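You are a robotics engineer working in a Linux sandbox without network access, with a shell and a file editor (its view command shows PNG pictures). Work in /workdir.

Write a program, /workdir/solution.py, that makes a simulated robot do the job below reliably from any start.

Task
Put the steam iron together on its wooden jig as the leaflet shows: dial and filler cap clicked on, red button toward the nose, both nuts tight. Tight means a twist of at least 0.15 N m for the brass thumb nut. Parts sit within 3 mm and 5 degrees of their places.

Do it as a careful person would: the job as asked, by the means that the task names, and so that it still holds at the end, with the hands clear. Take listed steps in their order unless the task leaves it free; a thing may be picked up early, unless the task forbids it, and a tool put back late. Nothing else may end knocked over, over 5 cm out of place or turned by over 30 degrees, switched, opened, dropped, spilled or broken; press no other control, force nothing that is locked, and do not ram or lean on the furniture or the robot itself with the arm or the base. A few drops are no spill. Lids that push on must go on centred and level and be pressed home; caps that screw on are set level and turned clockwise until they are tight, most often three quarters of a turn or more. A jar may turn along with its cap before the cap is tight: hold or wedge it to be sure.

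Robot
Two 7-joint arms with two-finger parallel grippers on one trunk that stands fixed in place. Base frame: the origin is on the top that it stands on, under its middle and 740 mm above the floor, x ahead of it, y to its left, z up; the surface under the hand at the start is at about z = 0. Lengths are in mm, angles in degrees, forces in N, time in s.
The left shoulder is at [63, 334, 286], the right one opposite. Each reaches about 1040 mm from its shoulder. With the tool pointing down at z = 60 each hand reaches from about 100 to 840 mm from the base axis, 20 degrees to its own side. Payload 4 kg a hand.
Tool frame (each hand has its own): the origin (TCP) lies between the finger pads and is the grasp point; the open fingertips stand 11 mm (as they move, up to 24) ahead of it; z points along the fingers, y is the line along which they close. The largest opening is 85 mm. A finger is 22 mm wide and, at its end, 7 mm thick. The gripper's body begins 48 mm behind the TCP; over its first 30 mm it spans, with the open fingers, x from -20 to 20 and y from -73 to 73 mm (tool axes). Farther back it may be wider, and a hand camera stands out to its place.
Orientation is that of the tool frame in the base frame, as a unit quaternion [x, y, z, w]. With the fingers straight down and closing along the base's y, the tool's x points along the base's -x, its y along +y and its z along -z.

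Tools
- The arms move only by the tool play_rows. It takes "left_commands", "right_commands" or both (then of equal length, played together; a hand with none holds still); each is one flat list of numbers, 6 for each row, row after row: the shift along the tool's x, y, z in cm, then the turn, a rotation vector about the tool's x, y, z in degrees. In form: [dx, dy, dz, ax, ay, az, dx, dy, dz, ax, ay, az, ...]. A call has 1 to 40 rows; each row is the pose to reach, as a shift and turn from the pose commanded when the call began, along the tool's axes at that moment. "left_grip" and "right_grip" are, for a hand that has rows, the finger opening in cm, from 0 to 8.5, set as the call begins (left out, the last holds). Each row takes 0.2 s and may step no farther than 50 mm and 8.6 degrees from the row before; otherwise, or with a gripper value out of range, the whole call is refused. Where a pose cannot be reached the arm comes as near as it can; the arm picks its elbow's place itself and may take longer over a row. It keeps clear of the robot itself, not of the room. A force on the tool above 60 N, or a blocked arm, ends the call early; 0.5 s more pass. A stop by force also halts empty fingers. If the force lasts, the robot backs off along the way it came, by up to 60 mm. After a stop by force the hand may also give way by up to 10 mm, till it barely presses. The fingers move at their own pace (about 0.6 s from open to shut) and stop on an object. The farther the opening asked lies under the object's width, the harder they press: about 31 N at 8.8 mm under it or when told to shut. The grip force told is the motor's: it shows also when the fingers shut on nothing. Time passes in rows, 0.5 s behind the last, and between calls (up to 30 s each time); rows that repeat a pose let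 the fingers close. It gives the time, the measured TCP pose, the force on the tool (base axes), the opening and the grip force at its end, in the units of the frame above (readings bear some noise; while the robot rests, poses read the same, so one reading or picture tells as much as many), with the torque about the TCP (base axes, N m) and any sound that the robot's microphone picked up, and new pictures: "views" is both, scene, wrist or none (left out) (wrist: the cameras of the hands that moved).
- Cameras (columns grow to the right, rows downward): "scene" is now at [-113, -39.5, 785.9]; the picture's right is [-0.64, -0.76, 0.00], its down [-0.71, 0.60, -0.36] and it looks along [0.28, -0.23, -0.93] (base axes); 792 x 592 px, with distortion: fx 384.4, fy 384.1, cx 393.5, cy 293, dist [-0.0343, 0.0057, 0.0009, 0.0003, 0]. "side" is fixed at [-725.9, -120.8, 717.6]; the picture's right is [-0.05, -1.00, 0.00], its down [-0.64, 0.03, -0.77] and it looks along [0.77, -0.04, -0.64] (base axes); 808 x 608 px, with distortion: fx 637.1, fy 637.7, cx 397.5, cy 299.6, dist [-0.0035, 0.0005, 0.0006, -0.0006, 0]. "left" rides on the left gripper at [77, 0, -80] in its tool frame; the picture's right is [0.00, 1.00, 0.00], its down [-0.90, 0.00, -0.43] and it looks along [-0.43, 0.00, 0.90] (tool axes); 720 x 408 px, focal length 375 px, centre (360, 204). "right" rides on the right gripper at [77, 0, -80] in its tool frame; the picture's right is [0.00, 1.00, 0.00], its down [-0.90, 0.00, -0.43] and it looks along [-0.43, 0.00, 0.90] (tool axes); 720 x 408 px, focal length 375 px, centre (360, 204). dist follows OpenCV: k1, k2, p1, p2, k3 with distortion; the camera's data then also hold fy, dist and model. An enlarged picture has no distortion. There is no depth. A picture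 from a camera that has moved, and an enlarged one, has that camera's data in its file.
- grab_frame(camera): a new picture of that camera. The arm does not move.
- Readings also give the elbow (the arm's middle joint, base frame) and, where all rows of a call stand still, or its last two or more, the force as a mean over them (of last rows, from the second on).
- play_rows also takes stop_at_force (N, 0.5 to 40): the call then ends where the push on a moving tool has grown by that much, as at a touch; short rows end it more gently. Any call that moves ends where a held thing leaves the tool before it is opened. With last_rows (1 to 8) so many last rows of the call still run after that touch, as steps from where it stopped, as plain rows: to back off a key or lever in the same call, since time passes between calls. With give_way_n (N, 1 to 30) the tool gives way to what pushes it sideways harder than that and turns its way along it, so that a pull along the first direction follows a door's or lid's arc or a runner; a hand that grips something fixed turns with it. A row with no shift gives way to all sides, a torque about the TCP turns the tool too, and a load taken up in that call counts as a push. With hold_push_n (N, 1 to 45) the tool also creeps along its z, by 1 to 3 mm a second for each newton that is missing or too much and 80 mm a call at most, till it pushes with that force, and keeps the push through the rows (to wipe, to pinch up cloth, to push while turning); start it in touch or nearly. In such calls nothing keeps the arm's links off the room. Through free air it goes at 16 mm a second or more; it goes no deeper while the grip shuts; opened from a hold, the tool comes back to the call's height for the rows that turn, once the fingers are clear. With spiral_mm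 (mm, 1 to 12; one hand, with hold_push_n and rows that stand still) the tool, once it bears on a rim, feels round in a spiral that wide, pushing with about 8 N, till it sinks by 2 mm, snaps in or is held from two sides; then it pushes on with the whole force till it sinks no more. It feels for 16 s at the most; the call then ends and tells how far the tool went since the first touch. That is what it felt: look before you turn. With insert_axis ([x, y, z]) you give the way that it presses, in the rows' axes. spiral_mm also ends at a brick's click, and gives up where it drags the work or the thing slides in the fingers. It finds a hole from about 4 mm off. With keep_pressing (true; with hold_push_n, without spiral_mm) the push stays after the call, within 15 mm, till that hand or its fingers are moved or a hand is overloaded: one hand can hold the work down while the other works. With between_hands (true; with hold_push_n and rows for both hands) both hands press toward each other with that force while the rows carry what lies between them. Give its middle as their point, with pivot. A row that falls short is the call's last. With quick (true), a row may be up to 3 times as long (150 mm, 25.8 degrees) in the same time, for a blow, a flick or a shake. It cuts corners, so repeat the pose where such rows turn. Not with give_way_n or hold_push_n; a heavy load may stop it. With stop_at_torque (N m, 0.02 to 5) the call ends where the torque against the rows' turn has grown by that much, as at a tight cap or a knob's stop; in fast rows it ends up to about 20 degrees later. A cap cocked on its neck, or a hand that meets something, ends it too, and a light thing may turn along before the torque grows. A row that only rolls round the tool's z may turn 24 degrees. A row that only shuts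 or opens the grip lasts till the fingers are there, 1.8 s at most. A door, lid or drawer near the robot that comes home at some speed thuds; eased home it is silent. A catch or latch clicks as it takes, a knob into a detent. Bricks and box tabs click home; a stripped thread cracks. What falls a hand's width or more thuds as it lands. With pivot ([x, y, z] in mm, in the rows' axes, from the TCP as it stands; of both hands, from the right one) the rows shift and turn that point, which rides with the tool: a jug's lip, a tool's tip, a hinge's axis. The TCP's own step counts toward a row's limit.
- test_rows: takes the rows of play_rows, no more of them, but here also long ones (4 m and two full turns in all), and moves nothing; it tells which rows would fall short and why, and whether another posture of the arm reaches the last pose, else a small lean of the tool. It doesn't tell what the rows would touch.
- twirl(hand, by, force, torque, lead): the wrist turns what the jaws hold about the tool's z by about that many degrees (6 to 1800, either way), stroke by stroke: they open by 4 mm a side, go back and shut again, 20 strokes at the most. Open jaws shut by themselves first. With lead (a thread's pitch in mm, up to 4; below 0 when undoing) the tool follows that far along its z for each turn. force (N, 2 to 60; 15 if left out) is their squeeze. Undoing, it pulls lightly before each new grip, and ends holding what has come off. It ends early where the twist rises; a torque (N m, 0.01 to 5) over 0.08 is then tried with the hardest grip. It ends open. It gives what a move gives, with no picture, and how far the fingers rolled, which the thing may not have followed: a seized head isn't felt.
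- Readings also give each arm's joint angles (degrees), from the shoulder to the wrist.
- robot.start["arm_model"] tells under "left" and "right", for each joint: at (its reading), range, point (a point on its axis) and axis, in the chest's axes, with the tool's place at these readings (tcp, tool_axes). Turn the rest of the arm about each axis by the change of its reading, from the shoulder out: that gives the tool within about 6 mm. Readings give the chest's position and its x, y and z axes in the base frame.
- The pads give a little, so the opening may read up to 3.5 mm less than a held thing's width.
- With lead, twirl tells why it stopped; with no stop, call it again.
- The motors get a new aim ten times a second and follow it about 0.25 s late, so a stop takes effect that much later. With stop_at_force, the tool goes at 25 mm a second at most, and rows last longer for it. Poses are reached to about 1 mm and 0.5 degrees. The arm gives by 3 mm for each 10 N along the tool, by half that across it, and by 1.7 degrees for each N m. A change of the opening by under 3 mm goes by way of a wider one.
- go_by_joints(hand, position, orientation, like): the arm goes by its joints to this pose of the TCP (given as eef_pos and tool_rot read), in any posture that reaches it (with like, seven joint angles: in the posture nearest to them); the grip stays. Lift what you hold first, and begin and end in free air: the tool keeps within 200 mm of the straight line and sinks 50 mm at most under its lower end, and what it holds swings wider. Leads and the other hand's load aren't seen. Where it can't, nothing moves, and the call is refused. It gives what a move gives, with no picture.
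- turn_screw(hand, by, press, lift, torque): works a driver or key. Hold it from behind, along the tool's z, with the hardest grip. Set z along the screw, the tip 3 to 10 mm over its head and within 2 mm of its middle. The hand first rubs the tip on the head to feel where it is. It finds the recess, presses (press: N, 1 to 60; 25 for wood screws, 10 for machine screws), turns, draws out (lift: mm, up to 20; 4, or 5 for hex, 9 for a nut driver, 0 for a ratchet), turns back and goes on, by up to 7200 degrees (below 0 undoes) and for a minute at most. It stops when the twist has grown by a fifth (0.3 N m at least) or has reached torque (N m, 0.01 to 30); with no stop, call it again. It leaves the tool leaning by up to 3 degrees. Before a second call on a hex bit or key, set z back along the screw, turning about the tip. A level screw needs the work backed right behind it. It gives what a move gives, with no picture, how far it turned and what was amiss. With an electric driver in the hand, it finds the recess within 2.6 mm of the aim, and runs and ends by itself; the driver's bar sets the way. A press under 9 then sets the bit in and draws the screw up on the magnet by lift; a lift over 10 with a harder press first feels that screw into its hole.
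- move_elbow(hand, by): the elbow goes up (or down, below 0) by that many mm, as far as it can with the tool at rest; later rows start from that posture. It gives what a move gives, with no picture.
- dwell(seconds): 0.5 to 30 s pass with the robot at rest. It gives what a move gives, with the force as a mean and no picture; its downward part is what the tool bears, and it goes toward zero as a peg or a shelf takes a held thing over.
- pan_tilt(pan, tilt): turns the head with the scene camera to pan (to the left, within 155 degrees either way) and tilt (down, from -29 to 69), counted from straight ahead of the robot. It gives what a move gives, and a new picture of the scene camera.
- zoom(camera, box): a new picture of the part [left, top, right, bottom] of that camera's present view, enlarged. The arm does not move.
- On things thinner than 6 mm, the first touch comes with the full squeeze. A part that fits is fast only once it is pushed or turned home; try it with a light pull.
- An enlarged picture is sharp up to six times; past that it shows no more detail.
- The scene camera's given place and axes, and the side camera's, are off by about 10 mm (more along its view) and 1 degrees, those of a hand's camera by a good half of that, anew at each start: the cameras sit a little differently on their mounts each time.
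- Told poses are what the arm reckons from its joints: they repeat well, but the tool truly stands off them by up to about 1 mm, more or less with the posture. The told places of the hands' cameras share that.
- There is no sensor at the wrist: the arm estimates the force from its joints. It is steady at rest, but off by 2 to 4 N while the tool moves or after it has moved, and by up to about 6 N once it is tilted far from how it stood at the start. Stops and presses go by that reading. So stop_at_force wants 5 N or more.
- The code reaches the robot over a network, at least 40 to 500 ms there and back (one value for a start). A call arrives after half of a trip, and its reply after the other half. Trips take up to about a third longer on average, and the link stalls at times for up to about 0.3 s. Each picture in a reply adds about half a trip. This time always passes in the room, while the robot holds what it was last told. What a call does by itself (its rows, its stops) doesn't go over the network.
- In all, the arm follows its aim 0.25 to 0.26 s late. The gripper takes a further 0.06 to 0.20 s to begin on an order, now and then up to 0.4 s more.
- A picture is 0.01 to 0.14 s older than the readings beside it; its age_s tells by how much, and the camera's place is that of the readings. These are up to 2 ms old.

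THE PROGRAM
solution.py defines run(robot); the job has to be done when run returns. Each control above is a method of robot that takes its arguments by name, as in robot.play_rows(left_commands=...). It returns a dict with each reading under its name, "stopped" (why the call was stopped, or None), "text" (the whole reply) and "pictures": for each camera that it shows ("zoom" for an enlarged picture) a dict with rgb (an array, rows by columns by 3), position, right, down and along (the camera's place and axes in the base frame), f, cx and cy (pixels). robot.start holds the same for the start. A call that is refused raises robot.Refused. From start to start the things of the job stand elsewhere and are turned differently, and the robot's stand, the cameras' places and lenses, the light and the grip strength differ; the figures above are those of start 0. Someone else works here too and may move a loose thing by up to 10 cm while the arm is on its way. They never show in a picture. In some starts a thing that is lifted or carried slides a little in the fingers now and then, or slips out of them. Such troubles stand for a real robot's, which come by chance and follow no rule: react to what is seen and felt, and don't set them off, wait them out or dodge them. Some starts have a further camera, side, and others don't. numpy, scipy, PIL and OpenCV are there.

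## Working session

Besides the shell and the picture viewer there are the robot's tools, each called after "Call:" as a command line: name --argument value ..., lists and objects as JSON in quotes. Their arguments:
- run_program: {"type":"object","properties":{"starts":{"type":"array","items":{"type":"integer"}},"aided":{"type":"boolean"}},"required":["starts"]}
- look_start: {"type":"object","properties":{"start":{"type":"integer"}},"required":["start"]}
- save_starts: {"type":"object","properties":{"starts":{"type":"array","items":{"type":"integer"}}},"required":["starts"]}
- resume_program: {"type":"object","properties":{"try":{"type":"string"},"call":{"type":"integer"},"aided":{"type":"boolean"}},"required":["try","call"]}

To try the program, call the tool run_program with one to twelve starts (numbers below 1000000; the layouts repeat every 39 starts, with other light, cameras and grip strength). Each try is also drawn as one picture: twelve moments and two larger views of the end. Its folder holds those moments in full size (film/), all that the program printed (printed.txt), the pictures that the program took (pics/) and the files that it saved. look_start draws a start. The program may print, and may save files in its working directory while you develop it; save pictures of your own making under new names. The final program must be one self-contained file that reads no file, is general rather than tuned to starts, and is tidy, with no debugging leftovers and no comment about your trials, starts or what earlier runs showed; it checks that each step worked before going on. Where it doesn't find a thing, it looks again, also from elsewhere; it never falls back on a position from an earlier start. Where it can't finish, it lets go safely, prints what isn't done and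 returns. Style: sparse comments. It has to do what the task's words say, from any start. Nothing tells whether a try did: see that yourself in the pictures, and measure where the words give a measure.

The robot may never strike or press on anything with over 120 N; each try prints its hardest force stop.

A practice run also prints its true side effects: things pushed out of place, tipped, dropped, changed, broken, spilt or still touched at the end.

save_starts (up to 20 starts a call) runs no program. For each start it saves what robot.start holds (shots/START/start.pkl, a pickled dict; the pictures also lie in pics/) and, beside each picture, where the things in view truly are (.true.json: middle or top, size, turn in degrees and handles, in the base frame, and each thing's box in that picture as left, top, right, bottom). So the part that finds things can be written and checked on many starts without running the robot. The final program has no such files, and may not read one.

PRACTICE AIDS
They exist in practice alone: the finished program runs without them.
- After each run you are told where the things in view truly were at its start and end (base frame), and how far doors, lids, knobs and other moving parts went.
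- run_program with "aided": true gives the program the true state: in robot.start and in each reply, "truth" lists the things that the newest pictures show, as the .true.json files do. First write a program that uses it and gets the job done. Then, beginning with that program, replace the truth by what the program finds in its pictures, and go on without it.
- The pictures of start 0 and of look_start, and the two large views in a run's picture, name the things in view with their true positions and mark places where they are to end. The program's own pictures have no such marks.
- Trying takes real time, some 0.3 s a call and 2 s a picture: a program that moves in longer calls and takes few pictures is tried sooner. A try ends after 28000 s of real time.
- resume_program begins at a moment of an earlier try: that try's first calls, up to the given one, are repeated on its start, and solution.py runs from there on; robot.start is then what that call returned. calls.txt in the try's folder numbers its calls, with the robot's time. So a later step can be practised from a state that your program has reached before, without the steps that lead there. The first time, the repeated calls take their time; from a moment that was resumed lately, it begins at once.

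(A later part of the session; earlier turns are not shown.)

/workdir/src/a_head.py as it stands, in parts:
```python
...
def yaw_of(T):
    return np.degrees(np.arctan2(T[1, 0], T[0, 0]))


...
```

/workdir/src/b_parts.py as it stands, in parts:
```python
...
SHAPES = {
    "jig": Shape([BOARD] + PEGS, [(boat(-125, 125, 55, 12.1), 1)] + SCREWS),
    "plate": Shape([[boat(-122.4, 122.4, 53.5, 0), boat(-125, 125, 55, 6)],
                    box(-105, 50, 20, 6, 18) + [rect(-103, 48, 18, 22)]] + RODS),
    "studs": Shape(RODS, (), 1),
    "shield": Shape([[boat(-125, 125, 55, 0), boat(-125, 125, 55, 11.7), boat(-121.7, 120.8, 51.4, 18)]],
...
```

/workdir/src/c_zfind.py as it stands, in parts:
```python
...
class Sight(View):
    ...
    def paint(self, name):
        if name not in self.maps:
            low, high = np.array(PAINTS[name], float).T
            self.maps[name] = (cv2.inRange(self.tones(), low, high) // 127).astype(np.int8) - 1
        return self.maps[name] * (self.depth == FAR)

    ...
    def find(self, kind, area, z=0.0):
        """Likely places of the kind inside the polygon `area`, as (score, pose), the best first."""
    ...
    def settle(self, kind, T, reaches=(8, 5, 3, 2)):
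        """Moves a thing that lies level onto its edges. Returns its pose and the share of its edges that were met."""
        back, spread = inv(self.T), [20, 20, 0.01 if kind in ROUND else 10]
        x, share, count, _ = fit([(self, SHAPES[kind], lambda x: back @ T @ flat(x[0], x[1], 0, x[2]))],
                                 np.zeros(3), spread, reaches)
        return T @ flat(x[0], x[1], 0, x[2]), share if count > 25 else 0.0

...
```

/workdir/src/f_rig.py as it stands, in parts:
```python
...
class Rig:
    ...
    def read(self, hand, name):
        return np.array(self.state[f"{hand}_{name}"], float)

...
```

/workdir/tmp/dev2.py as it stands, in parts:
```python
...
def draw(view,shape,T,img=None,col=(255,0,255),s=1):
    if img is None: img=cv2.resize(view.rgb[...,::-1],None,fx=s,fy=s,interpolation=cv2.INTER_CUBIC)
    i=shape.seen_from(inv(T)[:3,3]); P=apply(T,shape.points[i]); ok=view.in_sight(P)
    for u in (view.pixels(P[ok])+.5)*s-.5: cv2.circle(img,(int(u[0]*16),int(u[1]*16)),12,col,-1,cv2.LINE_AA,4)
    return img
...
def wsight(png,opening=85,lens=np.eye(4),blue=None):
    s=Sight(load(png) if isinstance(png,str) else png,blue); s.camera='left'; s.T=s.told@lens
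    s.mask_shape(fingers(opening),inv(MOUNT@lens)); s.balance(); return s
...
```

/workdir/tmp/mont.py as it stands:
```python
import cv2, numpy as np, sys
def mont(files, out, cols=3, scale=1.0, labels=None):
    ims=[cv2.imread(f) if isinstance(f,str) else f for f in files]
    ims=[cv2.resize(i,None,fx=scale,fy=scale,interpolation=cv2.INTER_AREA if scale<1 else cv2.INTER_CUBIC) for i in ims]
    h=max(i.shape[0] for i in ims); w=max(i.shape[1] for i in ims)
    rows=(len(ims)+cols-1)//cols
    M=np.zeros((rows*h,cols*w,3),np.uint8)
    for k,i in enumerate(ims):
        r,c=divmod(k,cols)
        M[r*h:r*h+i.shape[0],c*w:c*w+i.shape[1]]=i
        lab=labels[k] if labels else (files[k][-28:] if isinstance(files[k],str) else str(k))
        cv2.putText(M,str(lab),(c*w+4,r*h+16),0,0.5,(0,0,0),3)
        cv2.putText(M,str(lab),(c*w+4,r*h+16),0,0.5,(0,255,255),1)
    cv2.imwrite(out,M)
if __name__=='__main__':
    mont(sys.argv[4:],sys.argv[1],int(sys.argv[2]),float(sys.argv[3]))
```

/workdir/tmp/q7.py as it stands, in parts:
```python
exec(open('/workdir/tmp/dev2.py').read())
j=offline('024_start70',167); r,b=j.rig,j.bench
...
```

Call:
run_program --starts '[78,79,80,81,82,83,84,85,86,87,88,89]'

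```text
start 78: the program ran to its end; ended at 1364 s after 563 calls; force stops 0; side effects: none; picture: runs/027_start78/film.png
truly, at the start (base frame, mm): sole plate middle [201.0, 117.0, 67.0], turned -127.0 degrees; cream heat shield middle [-256.0, -225.0, 9.0], turned -117.0 degrees; green water tank middle [364.0, -66.0, 19.0], turned -140.0 degrees; grey handle middle [-79.0, -405.0, 33.0], turned 76.0 degrees; black heat dial middle [220.0, -70.0, 8.0], turned 144.0 degrees; yellow filler cap middle [195.0, -203.0, 8.0], turned -171.0 degrees; brass thumb nut middle [139.0, -318.0, 7.0], turned 46.0 degrees; brass thumb nut middle [136.0, -251.0, 7.0], turned 11.0 degrees; leaflet middle [202.0, -446.0, 133.0], turned -135.0 degrees
truly, at the end (base frame, mm): sole plate middle [0.0, -155.0, 79.0], turned -136.0 degrees; cream heat shield middle [-1.0, -155.0, 27.0], turned -136.0 degrees; green water tank middle [0.0, -155.0, 54.0], turned -136.0 degrees; grey handle middle [21.0, -135.0, 97.0], turned -136.0 degrees; black heat dial middle [20.0, -136.0, 72.0], turned 109.0 degrees; yellow filler cap middle [-52.0, -206.0, 72.0], turned 130.0 degrees; brass thumb nut middle [-25.0, -180.0, 136.0], turned -64.0 degrees; brass thumb nut middle [65.0, -93.0, 136.0], turned -119.0 degrees
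Setback: the left arm was stopped: stopped in row 8 (left hand): the held thing left the tool; the commanded pose is now the measured one.
Setback: the nut has left the fingers.
The iron is put together.

start 79: the program ran to its end; ended at 1394 s after 477 calls; force stops 0; side effects: none; picture: runs/027_start79/film.png
truly, at the start (base frame, mm): sole plate middle [245.0, -146.0, 67.0], turned -92.0 degrees; cream heat shield middle [861.0, -209.0, 9.0], turned 174.0 degrees; green water tank middle [278.0, 40.0, 19.0], turned 1.0 degrees; grey handle middle [896.0, 155.0, 33.0], turned 135.0 degrees; black heat dial middle [604.0, 104.0, 8.0], turned 14.0 degrees; yellow filler cap middle [655.0, -128.0, 8.0], turned -176.0 degrees; brass thumb nut middle [386.0, 138.0, 7.0], turned -43.0 degrees; brass thumb nut middle [421.0, 57.0, 7.0], turned 89.0 degrees; leaflet middle [536.0, 283.0, 133.0], turned -1.0 degrees
truly, at the end (base frame, mm): sole plate middle [610.0, -40.0, 79.0], turned -1.0 degrees; cream heat shield middle [611.0, -40.0, 27.0], turned 0.0 degrees; green water tank middle [610.0, -40.0, 54.0], turned -1.0 degrees; grey handle middle [582.0, -41.0, 97.0], turned -1.0 degrees; black heat dial middle [583.0, -40.0, 72.0], turned -18.0 degrees; yellow filler cap middle [683.0, -41.0, 72.0], turned -163.0 degrees; brass thumb nut middle [645.0, -41.0, 136.0], turned -173.0 degrees; brass thumb nut middle [520.0, -39.0, 136.0], turned 63.0 degrees
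The iron is put together.

start 80: the program ran to its end; ended at 1515 s after 483 calls; force stops 0; side effects: none; picture: runs/027_start80/film.png
truly, at the start (base frame, mm): sole plate middle [185.0, 71.0, 67.0], turned 75.0 degrees; cream heat shield middle [226.0, -460.0, 9.0], turned -169.0 degrees; green water tank middle [379.0, 78.0, 19.0], turned -94.0 degrees; grey handle middle [444.0, -585.0, 33.0], turned 3.0 degrees; black heat dial middle [456.0, -353.0, 8.0], turned 20.0 degrees; yellow filler cap middle [600.0, 125.0, 8.0], turned 68.0 degrees; brass thumb nut middle [455.0, -162.0, 7.0], turned 22.0 degrees; brass thumb nut middle [182.0, -325.0, 7.0], turned 165.0 degrees; leaflet middle [614.0, -235.0, 133.0], turned -90.0 degrees
truly, at the end (base frame, mm): sole plate middle [310.0, -210.0, 79.0], turned -91.0 degrees; cream heat shield middle [310.0, -210.0, 27.0], turned -91.0 degrees; green water tank middle [311.0, -210.0, 54.0], turned -91.0 degrees; grey handle middle [310.0, -181.0, 97.0], turned -91.0 degrees; black heat dial middle [311.0, -183.0, 72.0], turned 64.0 degrees; yellow filler cap middle [310.0, -283.0, 72.0], turned 7.0 degrees; brass thumb nut middle [311.0, -120.0, 136.0], turned 4.0 degrees; brass thumb nut middle [310.0, -245.0, 136.0], turned 109.0 degrees
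Setback: the right arm was stopped: stopped in row 8 (right hand): the held thing left the tool; the commanded pose is now the measured one.
The iron is put together.

start 81: the program ran to its end; ended at 1158 s after 458 calls; force stops 0; side effects: none; picture: runs/027_start81/film.png
truly, at the start (base frame, mm): sole plate middle [121.0, 630.0, 67.0], turned 34.0 degrees; cream heat shield middle [232.0, -58.0, 9.0], turned -176.0 degrees; green water tank middle [402.0, 534.0, 19.0], turned -99.0 degrees; grey handle middle [435.0, -16.0, 33.0], turned -68.0 degrees; black heat dial middle [525.0, 499.0, 8.0], turned 149.0 degrees; yellow filler cap middle [320.0, 453.0, 8.0], turned 172.0 degrees; brass thumb nut middle [310.0, 547.0, 7.0], turned 35.0 degrees; brass thumb nut middle [178.0, 255.0, 7.0], turned -98.0 degrees; leaflet middle [608.0, 173.0, 133.0], turned -87.0 degrees
truly, at the end (base frame, mm): sole plate middle [310.0, 239.0, 79.0], turned -90.0 degrees; cream heat shield middle [309.0, 239.0, 27.0], turned -90.0 degrees; green water tank middle [309.0, 240.0, 54.0], turned -90.0 degrees; grey handle middle [309.0, 268.0, 97.0], turned -90.0 degrees; black heat dial middle [309.0, 267.0, 72.0], turned 105.0 degrees; yellow filler cap middle [309.0, 167.0, 72.0], turned 171.0 degrees; brass thumb nut middle [310.0, 329.0, 136.0], turned -87.0 degrees; brass thumb nut middle [310.0, 204.0, 136.0], turned 169.0 degrees
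Setback: the tank has left the fingers.
The iron is put together.

start 82: the program ran to its end; ended at 1127 s after 474 calls; force stops 0; side effects: none; picture: runs/027_start82/film.png
truly, at the start (base frame, mm): sole plate middle [201.0, 232.0, 67.0], turned -97.0 degrees; cream heat shield middle [203.0, -460.0, 9.0], turned -87.0 degrees; green water tank middle [437.0, 276.0, 19.0], turned 70.0 degrees; grey handle middle [402.0, -372.0, 33.0], turned 42.0 degrees; black heat dial middle [433.0, -202.0, 8.0], turned -21.0 degrees; yellow filler cap middle [473.0, -25.0, 8.0], turned 65.0 degrees; brass thumb nut middle [108.0, -4.0, 7.0], turned 163.0 degrees; brass thumb nut middle [376.0, 56.0, 7.0], turned 61.0 degrees; leaflet middle [610.0, -108.0, 133.0], turned -92.0 degrees
truly, at the end (base frame, mm): sole plate middle [260.0, -111.0, 79.0], turned -90.0 degrees; cream heat shield middle [260.0, -111.0, 27.0], turned -90.0 degrees; green water tank middle [260.0, -110.0, 54.0], turned -91.0 degrees; grey handle middle [261.0, -82.0, 97.0], turned -90.0 degrees; black heat dial middle [261.0, -83.0, 72.0], turned 7.0 degrees; yellow filler cap middle [259.0, -183.0, 72.0], turned 49.0 degrees; brass thumb nut middle [260.0, -146.0, 136.0], turned 108.0 degrees; brass thumb nut middle [261.0, -21.0, 136.0], turned 25.0 degrees
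The iron is put together.

start 83: the program ran to its end; ended at 1207 s after 473 calls; force stops 0; side effects: none; picture: runs/027_start83/film.png
truly, at the start (base frame, mm): sole plate middle [252.0, -217.0, 67.0], turned -47.0 degrees; cream heat shield middle [912.0, -159.0, 9.0], turned -84.0 degrees; green water tank middle [199.0, 118.0, 19.0], turned 162.0 degrees; grey handle middle [745.0, 100.0, 33.0], turned -31.0 degrees; black heat dial middle [382.0, 28.0, 8.0], turned -166.0 degrees; yellow filler cap middle [357.0, 97.0, 8.0], turned -102.0 degrees; brass thumb nut middle [540.0, -161.0, 7.0], turned -1.0 degrees; brass thumb nut middle [500.0, 160.0, 7.0], turned -77.0 degrees; leaflet middle [632.0, 305.0, 133.0], turned -5.0 degrees
truly, at the end (base frame, mm): sole plate middle [609.0, -41.0, 79.0], turned 0.0 degrees; cream heat shield middle [609.0, -41.0, 27.0], turned 0.0 degrees; green water tank middle [608.0, -42.0, 54.0], turned 0.0 degrees; grey handle middle [580.0, -41.0, 97.0], turned 0.0 degrees; black heat dial middle [581.0, -42.0, 72.0], turned -166.0 degrees; yellow filler cap middle [681.0, -42.0, 72.0], turned -132.0 degrees; brass thumb nut middle [519.0, -41.0, 136.0], turned -23.0 degrees; brass thumb nut middle [644.0, -41.0, 136.0], turned -175.0 degrees
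The iron is put together.

start 84: the program ran to its end; ended at 1226 s after 445 calls; force stops 0; side effects: none; picture: runs/027_start84/film.png
truly, at the start (base frame, mm): sole plate middle [282.0, 107.0, 67.0], turned -89.0 degrees; cream heat shield middle [368.0, -579.0, 9.0], turned -168.0 degrees; green water tank middle [572.0, 62.0, 19.0], turned -24.0 degrees; grey handle middle [379.0, -430.0, 33.0], turned -167.0 degrees; black heat dial middle [169.0, -256.0, 8.0], turned 31.0 degrees; yellow filler cap middle [187.0, -382.0, 8.0], turned -145.0 degrees; brass thumb nut middle [480.0, -197.0, 7.0], turned -24.0 degrees; brass thumb nut middle [137.0, -164.0, 7.0], turned -169.0 degrees; leaflet middle [659.0, -247.0, 133.0], turned -89.0 degrees
truly, at the end (base frame, mm): sole plate middle [310.0, -211.0, 79.0], turned -91.0 degrees; cream heat shield middle [310.0, -210.0, 27.0], turned -91.0 degrees; green water tank middle [310.0, -209.0, 54.0], turned -90.0 degrees; grey handle middle [311.0, -181.0, 97.0], turned -91.0 degrees; black heat dial middle [310.0, -182.0, 72.0], turned 15.0 degrees; yellow filler cap middle [309.0, -282.0, 72.0], turned 5.0 degrees; brass thumb nut middle [311.0, -121.0, 136.0], turned -69.0 degrees; brass thumb nut middle [310.0, -246.0, 136.0], turned 111.0 degrees
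The iron is put together.

start 85: the program ran to its end; ended at 1222 s after 487 calls; force stops 0; side effects: none; picture: runs/027_start85/film.png
truly, at the start (base frame, mm): sole plate middle [170.0, 59.0, 67.0], turned -77.0 degrees; cream heat shield middle [184.0, -596.0, 9.0], turned -84.0 degrees; green water tank middle [322.0, 47.0, 19.0], turned -92.0 degrees; grey handle middle [389.0, -552.0, 33.0], turned 35.0 degrees; black heat dial middle [401.0, -115.0, 8.0], turned -107.0 degrees; yellow filler cap middle [470.0, 49.0, 8.0], turned 69.0 degrees; brass thumb nut middle [402.0, -38.0, 7.0], turned -151.0 degrees; brass thumb nut middle [420.0, -204.0, 7.0], turned -161.0 degrees; leaflet middle [599.0, -256.0, 133.0], turned -89.0 degrees
truly, at the end (base frame, mm): sole plate middle [260.0, -260.0, 79.0], turned -91.0 degrees; cream heat shield middle [260.0, -260.0, 27.0], turned -91.0 degrees; green water tank middle [261.0, -260.0, 54.0], turned -90.0 degrees; grey handle middle [261.0, -231.0, 97.0], turned -91.0 degrees; black heat dial middle [261.0, -233.0, 72.0], turned -136.0 degrees; yellow filler cap middle [260.0, -333.0, 72.0], turned 34.0 degrees; brass thumb nut middle [261.0, -170.0, 136.0], turned 119.0 degrees; brass thumb nut middle [260.0, -295.0, 136.0], turned 88.0 degrees
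Setback: the cap cannot be put on as it is held.
Setback: the cap cannot be put on as it is held.
The iron is put together.

start 86: the program ran to its end; ended at 1344 s after 463 calls; force stops 0; side effects: none; picture: runs/027_start86/film.png
truly, at the start (base frame, mm): sole plate middle [231.0, 454.0, 67.0], turned 106.0 degrees; cream heat shield middle [452.0, -334.0, 9.0], turned -24.0 degrees; green water tank middle [496.0, 454.0, 19.0], turned 84.0 degrees; grey handle middle [129.0, -127.0, 33.0], turned -107.0 degrees; black heat dial middle [193.0, 177.0, 8.0], turned -67.0 degrees; yellow filler cap middle [465.0, 117.0, 8.0], turned -30.0 degrees; brass thumb nut middle [480.0, -87.0, 7.0], turned 52.0 degrees; brass thumb nut middle [477.0, -29.0, 7.0], turned -93.0 degrees; leaflet middle [644.0, 15.0, 133.0], turned -84.0 degrees
truly, at the end (base frame, mm): sole plate middle [309.0, 40.0, 79.0], turned -91.0 degrees; cream heat shield middle [309.0, 41.0, 27.0], turned -90.0 degrees; green water tank middle [310.0, 41.0, 54.0], turned -91.0 degrees; grey handle middle [310.0, 69.0, 97.0], turned -91.0 degrees; black heat dial middle [310.0, 68.0, 72.0], turned -97.0 degrees; yellow filler cap middle [309.0, -32.0, 72.0], turned -62.0 degrees; brass thumb nut middle [309.0, 5.0, 136.0], turned 13.0 degrees; brass thumb nut middle [311.0, 130.0, 136.0], turned -169.0 degrees
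Setback: the fingers did not shut on the shield as they should.
The iron is put together.

start 87: the program ran to its end; ended at 1122 s after 434 calls; force stops 0; side effects: none; picture: runs/027_start87/film.png
truly, at the start (base frame, mm): sole plate middle [206.0, 290.0, 67.0], turned 105.0 degrees; cream heat shield middle [395.0, -547.0, 9.0], turned -16.0 degrees; green water tank middle [387.0, 250.0, 19.0], turned 80.0 degrees; grey handle middle [448.0, -404.0, 33.0], turned -170.0 degrees; black heat dial middle [479.0, -51.0, 8.0], turned -128.0 degrees; yellow filler cap middle [467.0, -203.0, 8.0], turned -89.0 degrees; brass thumb nut middle [175.0, -193.0, 7.0], turned 97.0 degrees; brass thumb nut middle [312.0, 91.0, 7.0], turned -88.0 degrees; leaflet middle [660.0, -114.0, 133.0], turned -92.0 degrees
truly, at the end (base frame, mm): sole plate middle [310.0, -159.0, 79.0], turned -90.0 degrees; cream heat shield middle [309.0, -159.0, 27.0], turned -90.0 degrees; green water tank middle [310.0, -158.0, 54.0], turned -90.0 degrees; grey handle middle [310.0, -129.0, 97.0], turned -90.0 degrees; black heat dial middle [310.0, -131.0, 72.0], turned -97.0 degrees; yellow filler cap middle [309.0, -231.0, 72.0], turned -74.0 degrees; brass thumb nut middle [309.0, -194.0, 136.0], turned 41.0 degrees; brass thumb nut middle [310.0, -69.0, 136.0], turned -163.0 degrees
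Setback: the right arm was stopped: stopped in row 2 (right hand): the held thing left the tool; the commanded pose is now the measured one.
The iron is put together.

start 88: the program ran to its end; ended at 1673 s after 731 calls; force stops 0; side effects: none; picture: runs/027_start88/film.png
truly, at the start (base frame, mm): sole plate middle [178.0, 612.0, 67.0], turned 167.0 degrees; cream heat shield middle [262.0, -150.0, 9.0], turned -129.0 degrees; green water tank middle [542.0, 526.0, 19.0], turned -173.0 degrees; grey handle middle [322.0, 46.0, 33.0], turned 16.0 degrees; black heat dial middle [440.0, 272.0, 8.0], turned -38.0 degrees; yellow filler cap middle [445.0, 46.0, 8.0], turned 42.0 degrees; brass thumb nut middle [390.0, 463.0, 7.0], turned 33.0 degrees; brass thumb nut middle [155.0, 130.0, 7.0], turned 47.0 degrees; leaflet middle [624.0, 192.0, 133.0], turned -91.0 degrees
truly, at the end (base frame, mm): sole plate middle [310.0, 238.0, 79.0], turned -90.0 degrees; cream heat shield middle [310.0, 238.0, 27.0], turned -90.0 degrees; green water tank middle [309.0, 240.0, 54.0], turned -90.0 degrees; grey handle middle [310.0, 267.0, 97.0], turned -90.0 degrees; black heat dial middle [309.0, 267.0, 72.0], turned -60.0 degrees; yellow filler cap middle [310.0, 167.0, 72.0], turned -18.0 degrees; brass thumb nut middle [309.0, 328.0, 136.0], turned -83.0 degrees; brass thumb nut middle [310.0, 203.0, 136.0], turned -13.0 degrees
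Setback: the tank has left the fingers.
Setback: the tank has left the fingers.
Setback: the handle could not be approached.
Setback: the handle could not be approached.
Setback: the nut has left the fingers.
The iron is put together.

start 89: the program ran to its end; ended at 1288 s after 492 calls; force stops 0; side effects: none; picture: runs/027_start89/film.png
truly, at the start (base frame, mm): sole plate middle [204.0, -107.0, 67.0], turned 159.0 degrees; cream heat shield middle [919.0, -221.0, 9.0], turned 11.0 degrees; green water tank middle [420.0, 124.0, 19.0], turned 159.0 degrees; grey handle middle [880.0, 120.0, 33.0], turned -55.0 degrees; black heat dial middle [748.0, 94.0, 8.0], turned -114.0 degrees; yellow filler cap middle [674.0, 71.0, 8.0], turned 42.0 degrees; brass thumb nut middle [533.0, -172.0, 7.0], turned -79.0 degrees; brass thumb nut middle [576.0, 150.0, 7.0], turned -24.0 degrees; leaflet middle [584.0, 321.0, 133.0], turned 0.0 degrees
truly, at the end (base frame, mm): sole plate middle [610.0, -40.0, 79.0], turned -1.0 degrees; cream heat shield middle [610.0, -41.0, 27.0], turned -1.0 degrees; green water tank middle [609.0, -41.0, 54.0], turned -1.0 degrees; grey handle middle [581.0, -41.0, 97.0], turned -1.0 degrees; black heat dial middle [582.0, -41.0, 72.0], turned -131.0 degrees; yellow filler cap middle [682.0, -42.0, 72.0], turned 28.0 degrees; brass thumb nut middle [520.0, -39.0, 136.0], turned -132.0 degrees; brass thumb nut middle [645.0, -41.0, 136.0], turned -122.0 degrees
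Setback: the plate has left the fingers.
Setback: the nut has left the fingers.
The iron is put together.
```

View /workdir/runs/027_start88/film.png

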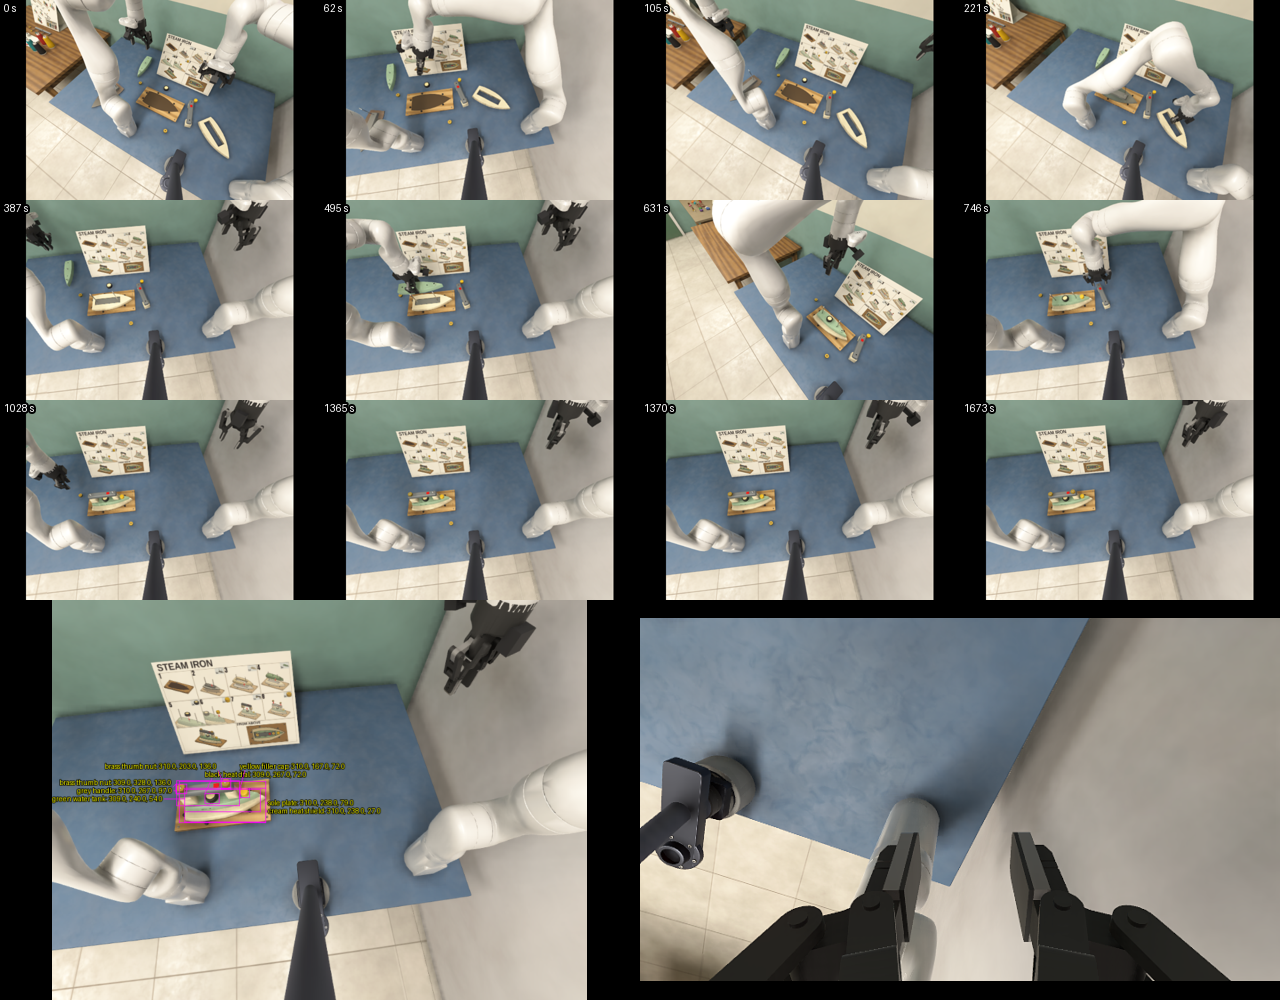

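```bash
cd /workdir; ls runs/027_start88 runs/027_start88/film; ls runs/027_start88/pics | wc -l; head -c 1500 runs/027_start88/calls.txt; cat runs/027_start88/printed.txt | tail -12 | cut -c1-250; df -h . | tail -1
```

```text
runs/027_start88:
calls.txt
film
film.png
pics
printed.txt
solution.py

runs/027_start88/film:
00_0s.png
01_62s.png
02_105s.png
03_221s.png
04_387s.png
05_495s.png
06_631s.png
07_746s.png
08_1028s.png
09_1365s.png
10_1370s.png
11_1673s.png
548
1 1.7 s pan_tilt
2 3.8 s pan_tilt
3 5.1 s go_by_joints
4 6.5 s go_by_joints
5 9.1 s go_by_joints
6 11.0 s go_by_joints
7 12.9 s pan_tilt
8 16.9 s go_by_joints
9 18.1 s dwell
10 18.3 s grab_frame
11 22.7 s go_by_joints
12 23.9 s dwell
13 24.1 s grab_frame
14 28.0 s go_by_joints
15 29.2 s dwell
16 29.4 s grab_frame
17 35.5 s go_by_joints
18 36.7 s dwell
19 36.9 s grab_frame
20 40.5 s go_by_joints
21 43.4 s go_by_joints
22 44.6 s dwell
23 44.8 s grab_frame
24 48.3 s go_by_joints
25 50.2 s go_by_joints
26 52.3 s go_by_joints
27 53.5 s dwell
28 53.7 s grab_frame
29 56.7 s go_by_joints
30 57.9 s dwell
31 58.1 s grab_frame
32 62.3 s go_by_joints
33 63.5 s dwell
34 63.8 s grab_frame
35 65.8 s go_by_joints
36 67.8 s go_by_joints
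37 69.0 s dwell
38 69.3 s grab_frame
39 74.4 s go_by_joints
40 75.6 s dwell
41 75.8 s grab_frame
42 78.5 s go_by_joints
43 80.4 s go_by_joints
44 82.3 s go_by_joints
45 84.0 s pan_tilt
46 84.4 s zoom
47 86.7 s pan_tilt
48 89.5 s zoom
49 89.9 s zoom
50 90.3 s zoom
51 92.3 s pan_tilt
52 95.2 s zoom
53 95.5 s zoom
54 95.9 s zoom
55 97.5 s pan_tilt
56 100.3 s go_by_joints
57 101.5 s dwell
58 101.8 s grab_frame
59 102.6 s zoom
60 105.3 s go_by_joints
61 106.5 s dwell
62 106.7 s grab_frame
63 109.9 s go_by_joints
64 112.2 s go_by_joints
65 114.5 s go_by_joints
66 115.7 s dwell
67 115.9 s grab_frame
68 120.3 s go_by_joints
69 122.8 s go_by_joints
70 125.2 s go_by_joints
71 126.5 s dwell
72 126.7 s grab_frame
73 129.5 s play_rows
74 132.4 s go_by_joints
75 135.3 s go_Setback: the tank has left the fingers.
Setback: the tank has left the fingers.
Setback: the handle could not be approached.
Setback: the handle could not be approached.
Setback: the nut has left the fingers.
The iron is put together.
/dev/vda        252G  8.2G   74G  11% /
```

```bash
cd /workdir && awk '$2>690 && $2<1000 {printf "%s:%s ", $1, substr($4,1,2)}' runs/027_start88/calls.txt; echo; ls runs/027_start88/pics | grep png | tr '\n' ' ' | sed 's/.png//g' | cut -c1400-3300; cat tmp/m.py
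```

```text
391:pl 392:gr 393:pl 394:go 395:dw 396:gr 397:pl 398:pl 399:gr 400:pl 401:gr 402:pl 403:pl 404:gr 405:pl 406:gr 407:pl 408:pl 409:gr 410:pl 411:gr 412:pl 413:pl 414:gr 415:pl 416:gr 417:pl 418:pl 419:gr 420:pl 421:gr 422:pl 423:pl 424:gr 425:pl 426:gr 427:pl 428:pl 429:gr 430:pl 431:gr 432:pl 433:pl 434:gr 435:pl 436:gr 437:pl 438:pl 439:gr 440:pl 441:gr 442:pl 443:pl 444:gr 445:pl 446:gr 447:pl 448:pl 449:gr 450:pl 451:gr 452:pl 453:pl 454:gr 455:pl 456:gr 457:pl 458:pl 459:gr 460:pl 461:gr 462:pl 463:go 464:dw 465:gr 466:pl 467:pl 468:gr 469:pl 470:gr 471:pl 472:pl 473:gr 474:pl 475:gr 476:pl 477:pl 478:gr 479:pl 480:gr 481:pl 482:pl 483:gr 484:pl 485:gr 486:pl 487:pl 488:gr 489:pl 490:gr 491:pl 492:pl 493:gr 494:pl 495:gr 496:pl 497:pl 498:gr 499:pl 500:gr 501:pl 502:pl 503:gr 504:pl 505:gr 506:pl 507:pl 508:gr 509:pl 510:gr 511:pl 512:pl 513:gr 514:pl 515:gr 516:pl 517:pl 518:gr 519:pl 520:gr 521:pl 522:pl 523:gr 524:pl 525:gr 526:pl 527:pl 528:gr 529:pl 530:gr 531:pl 532:go 533:go 534:go 535:go 536:dw 537:gr 538:pl 539:pl 540:gr 541:pl 542:pl 543:pl 544:dw 545:gr 546:pl 547:pl 548:gr 549:go 550:go 551:pl 552:pl 553:gr 554:pl 555:gr 556:pl 557:pl 558:pl 559:gr 560:pl 561:gr 562:pl 563:gr 564:pl 565:gr 
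m 425_right 426_zoom 428_right 429_zoom 433_right 437_right 441_right 443_right 446_right 448_right 451_right 453_right 456_right 458_right 461_right 463_right 467_right 469_right 472_right 474_right 477_right 479_right 482_right 484_right 487_right 490_right 493_right 495_right 498_right 500_right 503_right 505_right 509_right 512_right 514_right 518_right 520_right 523_right 525_right 528_right 530_right 533_right 535_right 538_right 540_right 543_right 546_right 549_right 551_right 554_right 556_right 559_right 561_right 564_right 566_right 569_right 571_right 575_right 577_right 584_left 587_left 592_left 595_left 601_left 603_left 607_left 609_left 611_left 613_left 615_left 617_left 619_left 621_left 623_left 626_left 630_left 633_left 638_left 639_zoom 642_left 646_scene 647_scene 652_left 655_left 660_left 661_zoom 664_left 665_zoom 669_left 670_zoom 672_left 673_zoom 675_left 676_zoom 678_left 679_zoom 682_left 685_left 706_left 714_right 719_scene 720_scene 724_right 727_right 732_right 733_zoom 736_right 737_zoom 741_right 742_zoom 744_right 745_zoom 747_right 748_zoom 750_right 751_zoom 754_right 757_right 775_right 778_right 781_right 784_right 
import sys,cv2,numpy as np
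fs=sys.argv[2:]; ims=[cv2.imread(f) for f in fs]
w=int(sys.argv[1]); ims=[cv2.resize(i,(w,int(i.shape[0]*w/i.shape[1])),interpolation=cv2.INTER_AREA) for i in ims]
h=max(i.shape[0] for i in ims); ims=[np.pad(i,((0,h-i.shape[0]),(0,0),(0,0))) for i in ims]
c=2 if len(ims)>1 else 1
while len(ims)%c: ims.append(ims[0]*0)
cv2.imwrite('/workdir/tmp/m.png',np.vstack([np.hstack(ims[i:i+c]) for i in range(0,len(ims),c)]))
```

```bash
cd /workdir && P=runs/027_start88/pics; python tmp/m.py 720 $P/441_right.png $P/443_right.png $P/446_right.png $P/448_right.png $P/584_left.png $P/587_left.png
```

```text
(no output)
```

View /workdir/tmp/m.png

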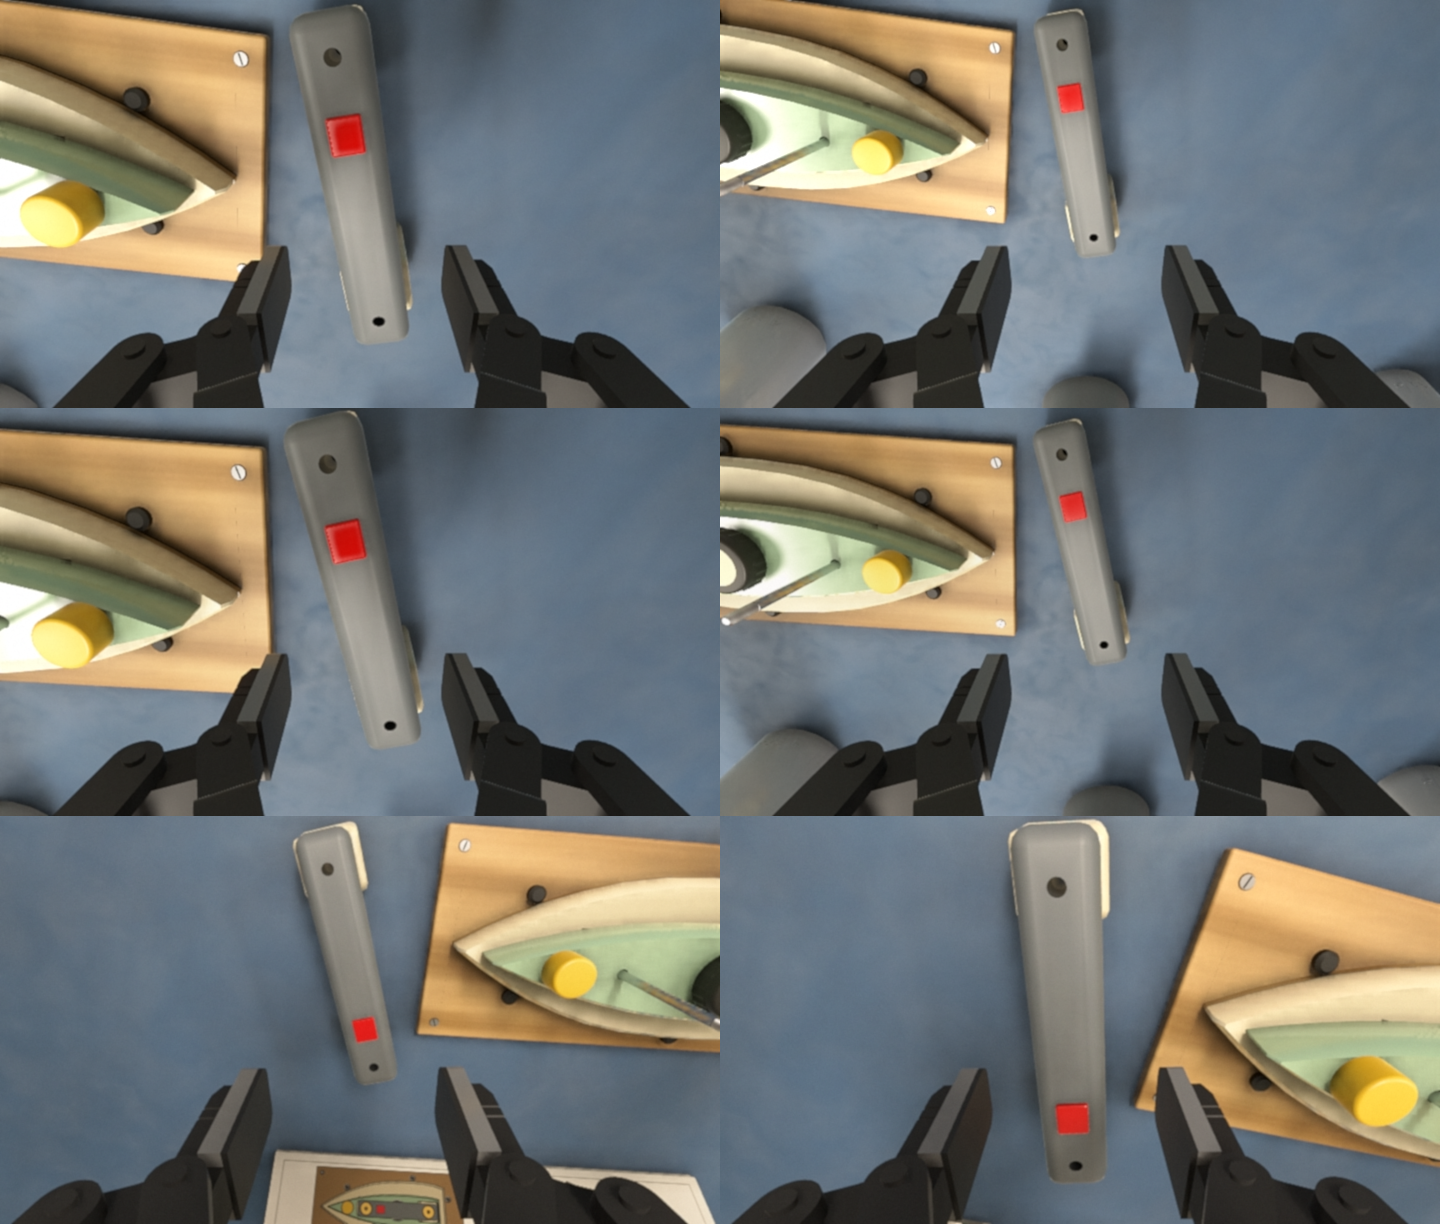

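```bash
cd /workdir && cat tmp/dev2.py; cat runs/027_start88/pics/443_right.json | head -c 900
```

```text
import pickle,sys,json,os,glob,time
sys.path.insert(0,'/workdir/tmp')
from mont import mont
for f in sorted(glob.glob("/workdir/src/*.py"))+["/workdir/dev/hooks.py"]: exec(compile(open(f).read(),f,'exec'))
np.set_printoptions(precision=2,suppress=True,linewidth=170)
def draw(view,shape,T,img=None,col=(255,0,255),s=1):
    if img is None: img=cv2.resize(view.rgb[...,::-1],None,fx=s,fy=s,interpolation=cv2.INTER_CUBIC)
    i=shape.seen_from(inv(T)[:3,3]); P=apply(T,shape.points[i]); ok=view.in_sight(P)
    for u in (view.pixels(P[ok])+.5)*s-.5: cv2.circle(img,(int(u[0]*16),int(u[1]*16)),12,col,-1,cv2.LINE_AA,4)
    return img
def truths(i):
    T={}
    for f in glob.glob(f'/workdir/shots/{i}/pics/*.true.json'):
        for t in json.load(open(f))['things']: T[(t['name'],tuple(t['centre']))]=t
    return list(T.values())
def start(i): return pickle.load(open(f'/workdir/shots/{i}/start.pkl','rb'))
def load(base):
    base=base.replace('.png','')
    c=json.load(open(base+'.json')); c={k:(np.array(v) if isinstance(v,list) else v) for k,v in c.items()}
    c['rgb']=cv2.imread(base+'.png')[...,::-1]; return c
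NAMES={'sole plate':'plate','cream heat shield':'shield','green water tank':'tank','grey handle':'handle','black heat dial':'dial','yellow filler cap':'cap','brass thumb nut':'nut','leaflet':'leaflet'}
def layout(i):
    s=start(i); tr=truths(i)
    arms={h:Arm(s['arm_model'][h],np.array(s['chest position'])) for h in HANDS}
    things=[(NAMES[t['name']],flat(*t['centre'][:2],0,t['yaw'])) for t in tr]
    return s,arms,things
def room(i):
    J,_=pickle.load(open('/workdir/tmp/jigs.pkl','rb'))[i]
    s,arms,things=layout(i)
    walls=[]
    for n,d in ((-J[:3,1],480),(-J[:3,0],690)):
        off=n@J[:3,3]-d+30
        off=min(off,min(n@a.shoulder for a in arms.values())-75)
        walls.append((n,off))
    return s,arms,things,J,walls
def wsight(png,opening=85,lens=np.eye(4),blue=None):
    s=Sight(load(png) if isinstance(png,str) else png,blue); s.camera='left'; s.T=s.told@lens
    s.mask_shape(fingers(opening),inv(MOUNT@lens)); s.balance(); return s
def fit6(s,shape,T0,reaches=(12,8,5,3,2,1.5),spread=[10,10,10,3,3,3]):
    st=inv(s.T)@T0
    x,sh,n,se=fit([(s,shape,lambda x:st@pose(x[:3],x[3:]))],np.zeros(6),spread,reaches)
    return st@pose(x[:3],x[3:]),sh,n,se
def pic(run,call):
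    calls=[int(l.split()[0]) for l in open(f'/workdir/runs/{run}/calls.txt') if l.split()[-1] in('grab_frame','zoom','pan_tilt')]
    fs=sorted((f for f in glob.glob(f'/workdir/runs/{run}/pics/*.png') if not os.path.basename(f).startswith('000')),key=lambda f:int(os.path.basename(f).split('_')[0]))
    return fs[calls.index(call)]
def bundle(build,p0,items,prior=1.0,reaches=(1.5,1,.8,.6,.6)):
    """items: [sight,T from camera]; refines shape parameters and poses"""
    p=np.array(p0,float); counts=build(p,None).counts; n=len(p)
    for reach in reaches:
        sh=build(p,counts); ds=[build(p+1e-3*e,counts) for e in np.eye(n)]
        rows=[];R=[];W=[];L=[]
        for k,(s,T) in enumerate(items):
            px=np.clip(reach*s.f/np.median(apply(T,sh.points)[:,2]),2,45)
            i,nr,uv,w=s.edges(sh,T,px)
            res=lambda S,T:((s.pixels(apply(T,S.points[i]))-uv)*nr).sum(1)
            r=res(sh,T); J=np.zeros((len(r),n+6*len(items)))
            for j in range(n): J[:,j]=(res(ds[j],T)-r)/1e-3
            for j in range(6): J[:,n+6*k+j]=(res(sh,T@nudge(1e-3*np.eye(6)[j]))-r)/1e-3
            rows.append(J);R.append(r);W.append(w);L.append(np.full(len(r),px))
        J,r,w0,L=map(np.concatenate,(rows,R,W,L)); mv=np.zeros(J.shape[1])
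        P=np.r_[np.broadcast_to(prior,n)**-2.,np.tile([.1,.1,.1,4,1,.1],len(items))]
        for width in(1.2,.9,.7,.6,.6):
            w=w0*np.maximum(0,1-((r+J@mv)/(width*L))**2)**2
            H=J.T@(J*w[:,None])+np.diag(P); mv=-np.linalg.solve(H,J.T@(w*r)+P*np.r_[p-p0,np.zeros(6*len(items))])
        p=p+mv[:n]
        for k,it in enumerate(items): it[1]=it[1]@nudge(mv[n+6*k:n+6*k+6])
    print('rms',np.sqrt((w*(r+J@mv)**2).sum()/w.sum()),'se',np.sqrt(np.diag(inv(H)))[:n])
    return p,build(p,None)
def snapped(run,call,name):
    d=pickle.load(open(f'/workdir/runs/{run}/d{call:03d}_{name}.pkl','rb'))
    if name=='insp0':
        k=call
        while True:
            k-=1
            try:
                f=pic(run,k); break
            except ValueError: pass
    else: f=pic(run,call)
    s=Sight(load(f)); s.T=d['T']; s.camera='left'
    s.depth=np.where(cv2.imdecode(d['mask'],0)>0,FAR,0).astype(np.float32)
    assert abs(s.f-d['f'])<1
    return s,d['items']
class Fake:
    class Refused(Exception): pass
    def __init__(s,i): s.start=start(i%39)
    def dwell(s,**k): return {}
def offline(run,call): return revive(Fake(int(run.split('start')[1])),run,call)
{"position": [392.9, 51.7, 276.7], "right": [0.134, -0.9909, -0.0047], "down": [-0.8911, -0.1225, 0.437], "along": [-0.4336, -0.0544, -0.8994], "f": 374.9, "cx": 360.0, "cy": 204.0, "age_s": 0.108}
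```

```bash
cd /workdir && cat > tmp/t30.py <<'EOF'
exec(open('/workdir/tmp/dev2.py').read())
P='runs/027_start88/pics/'
area=np.array([[100,-300],[700,-300],[700,400],[100,400.]])
for n in (437,443,448,453):
    s=wsight(P+f'{n}_right.png',56)
    out=[]
    for sc,T in s.find('handle',area):
        T2,sh=s.settle('handle',T)
        print(n,round(sc,2),T[:2,3],round(yaw_of(T),1),'->',T2[:2,3],round(yaw_of(T2),1),round(sh,2))
        out.append(draw(s,SHAPES['handle'],inv(s.T)@T2))
    cv2.imwrite(f'tmp/o{n}.png',out[0])
    if n==443:
        m=np.hstack([(s.paint(p)+1).astype(np.uint8)*127 for p in('grey','table')]); cv2.imwrite('tmp/om.png',cv2.cvtColor(m[:,:720],cv2.COLOR_GRAY2BGR)); cv2.imwrite('tmp/om2.png',cv2.cvtColor(m[:,720:],cv2.COLOR_GRAY2BGR))
EOF
python tmp/t30.py; python tmp/m.py 720 tmp/o437.png tmp/o443.png tmp/om.png tmp/om2.png
```

```text
437 0.9 [326.89  44.22] 8.4 -> [323.81  40.53] 9.4 0.27
437 0.58 [382.  64.] -150.0 -> [386.41  63.56] -158.9 0.38
443 0.9 [327.  44.] 8.0 -> [321.66  43.2 ] 4.4 0.28
443 0.54 [382.  62.] -152.0 -> [386.52  62.69] -152.3 0.37
448 0.9 [326.    44.67] 7.3 -> [320.01  42.95] 4.3 0.28
448 0.5 [390.  66.] -150.0 -> [386.64  62.68] -152.6 0.37
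453 0.9 [326.5  44.5] 8.0 -> [322.05  45.05] 5.9 0.25
453 0.5 [390.  66.] -150.0 -> [386.79  62.53] -152.6 0.38
```

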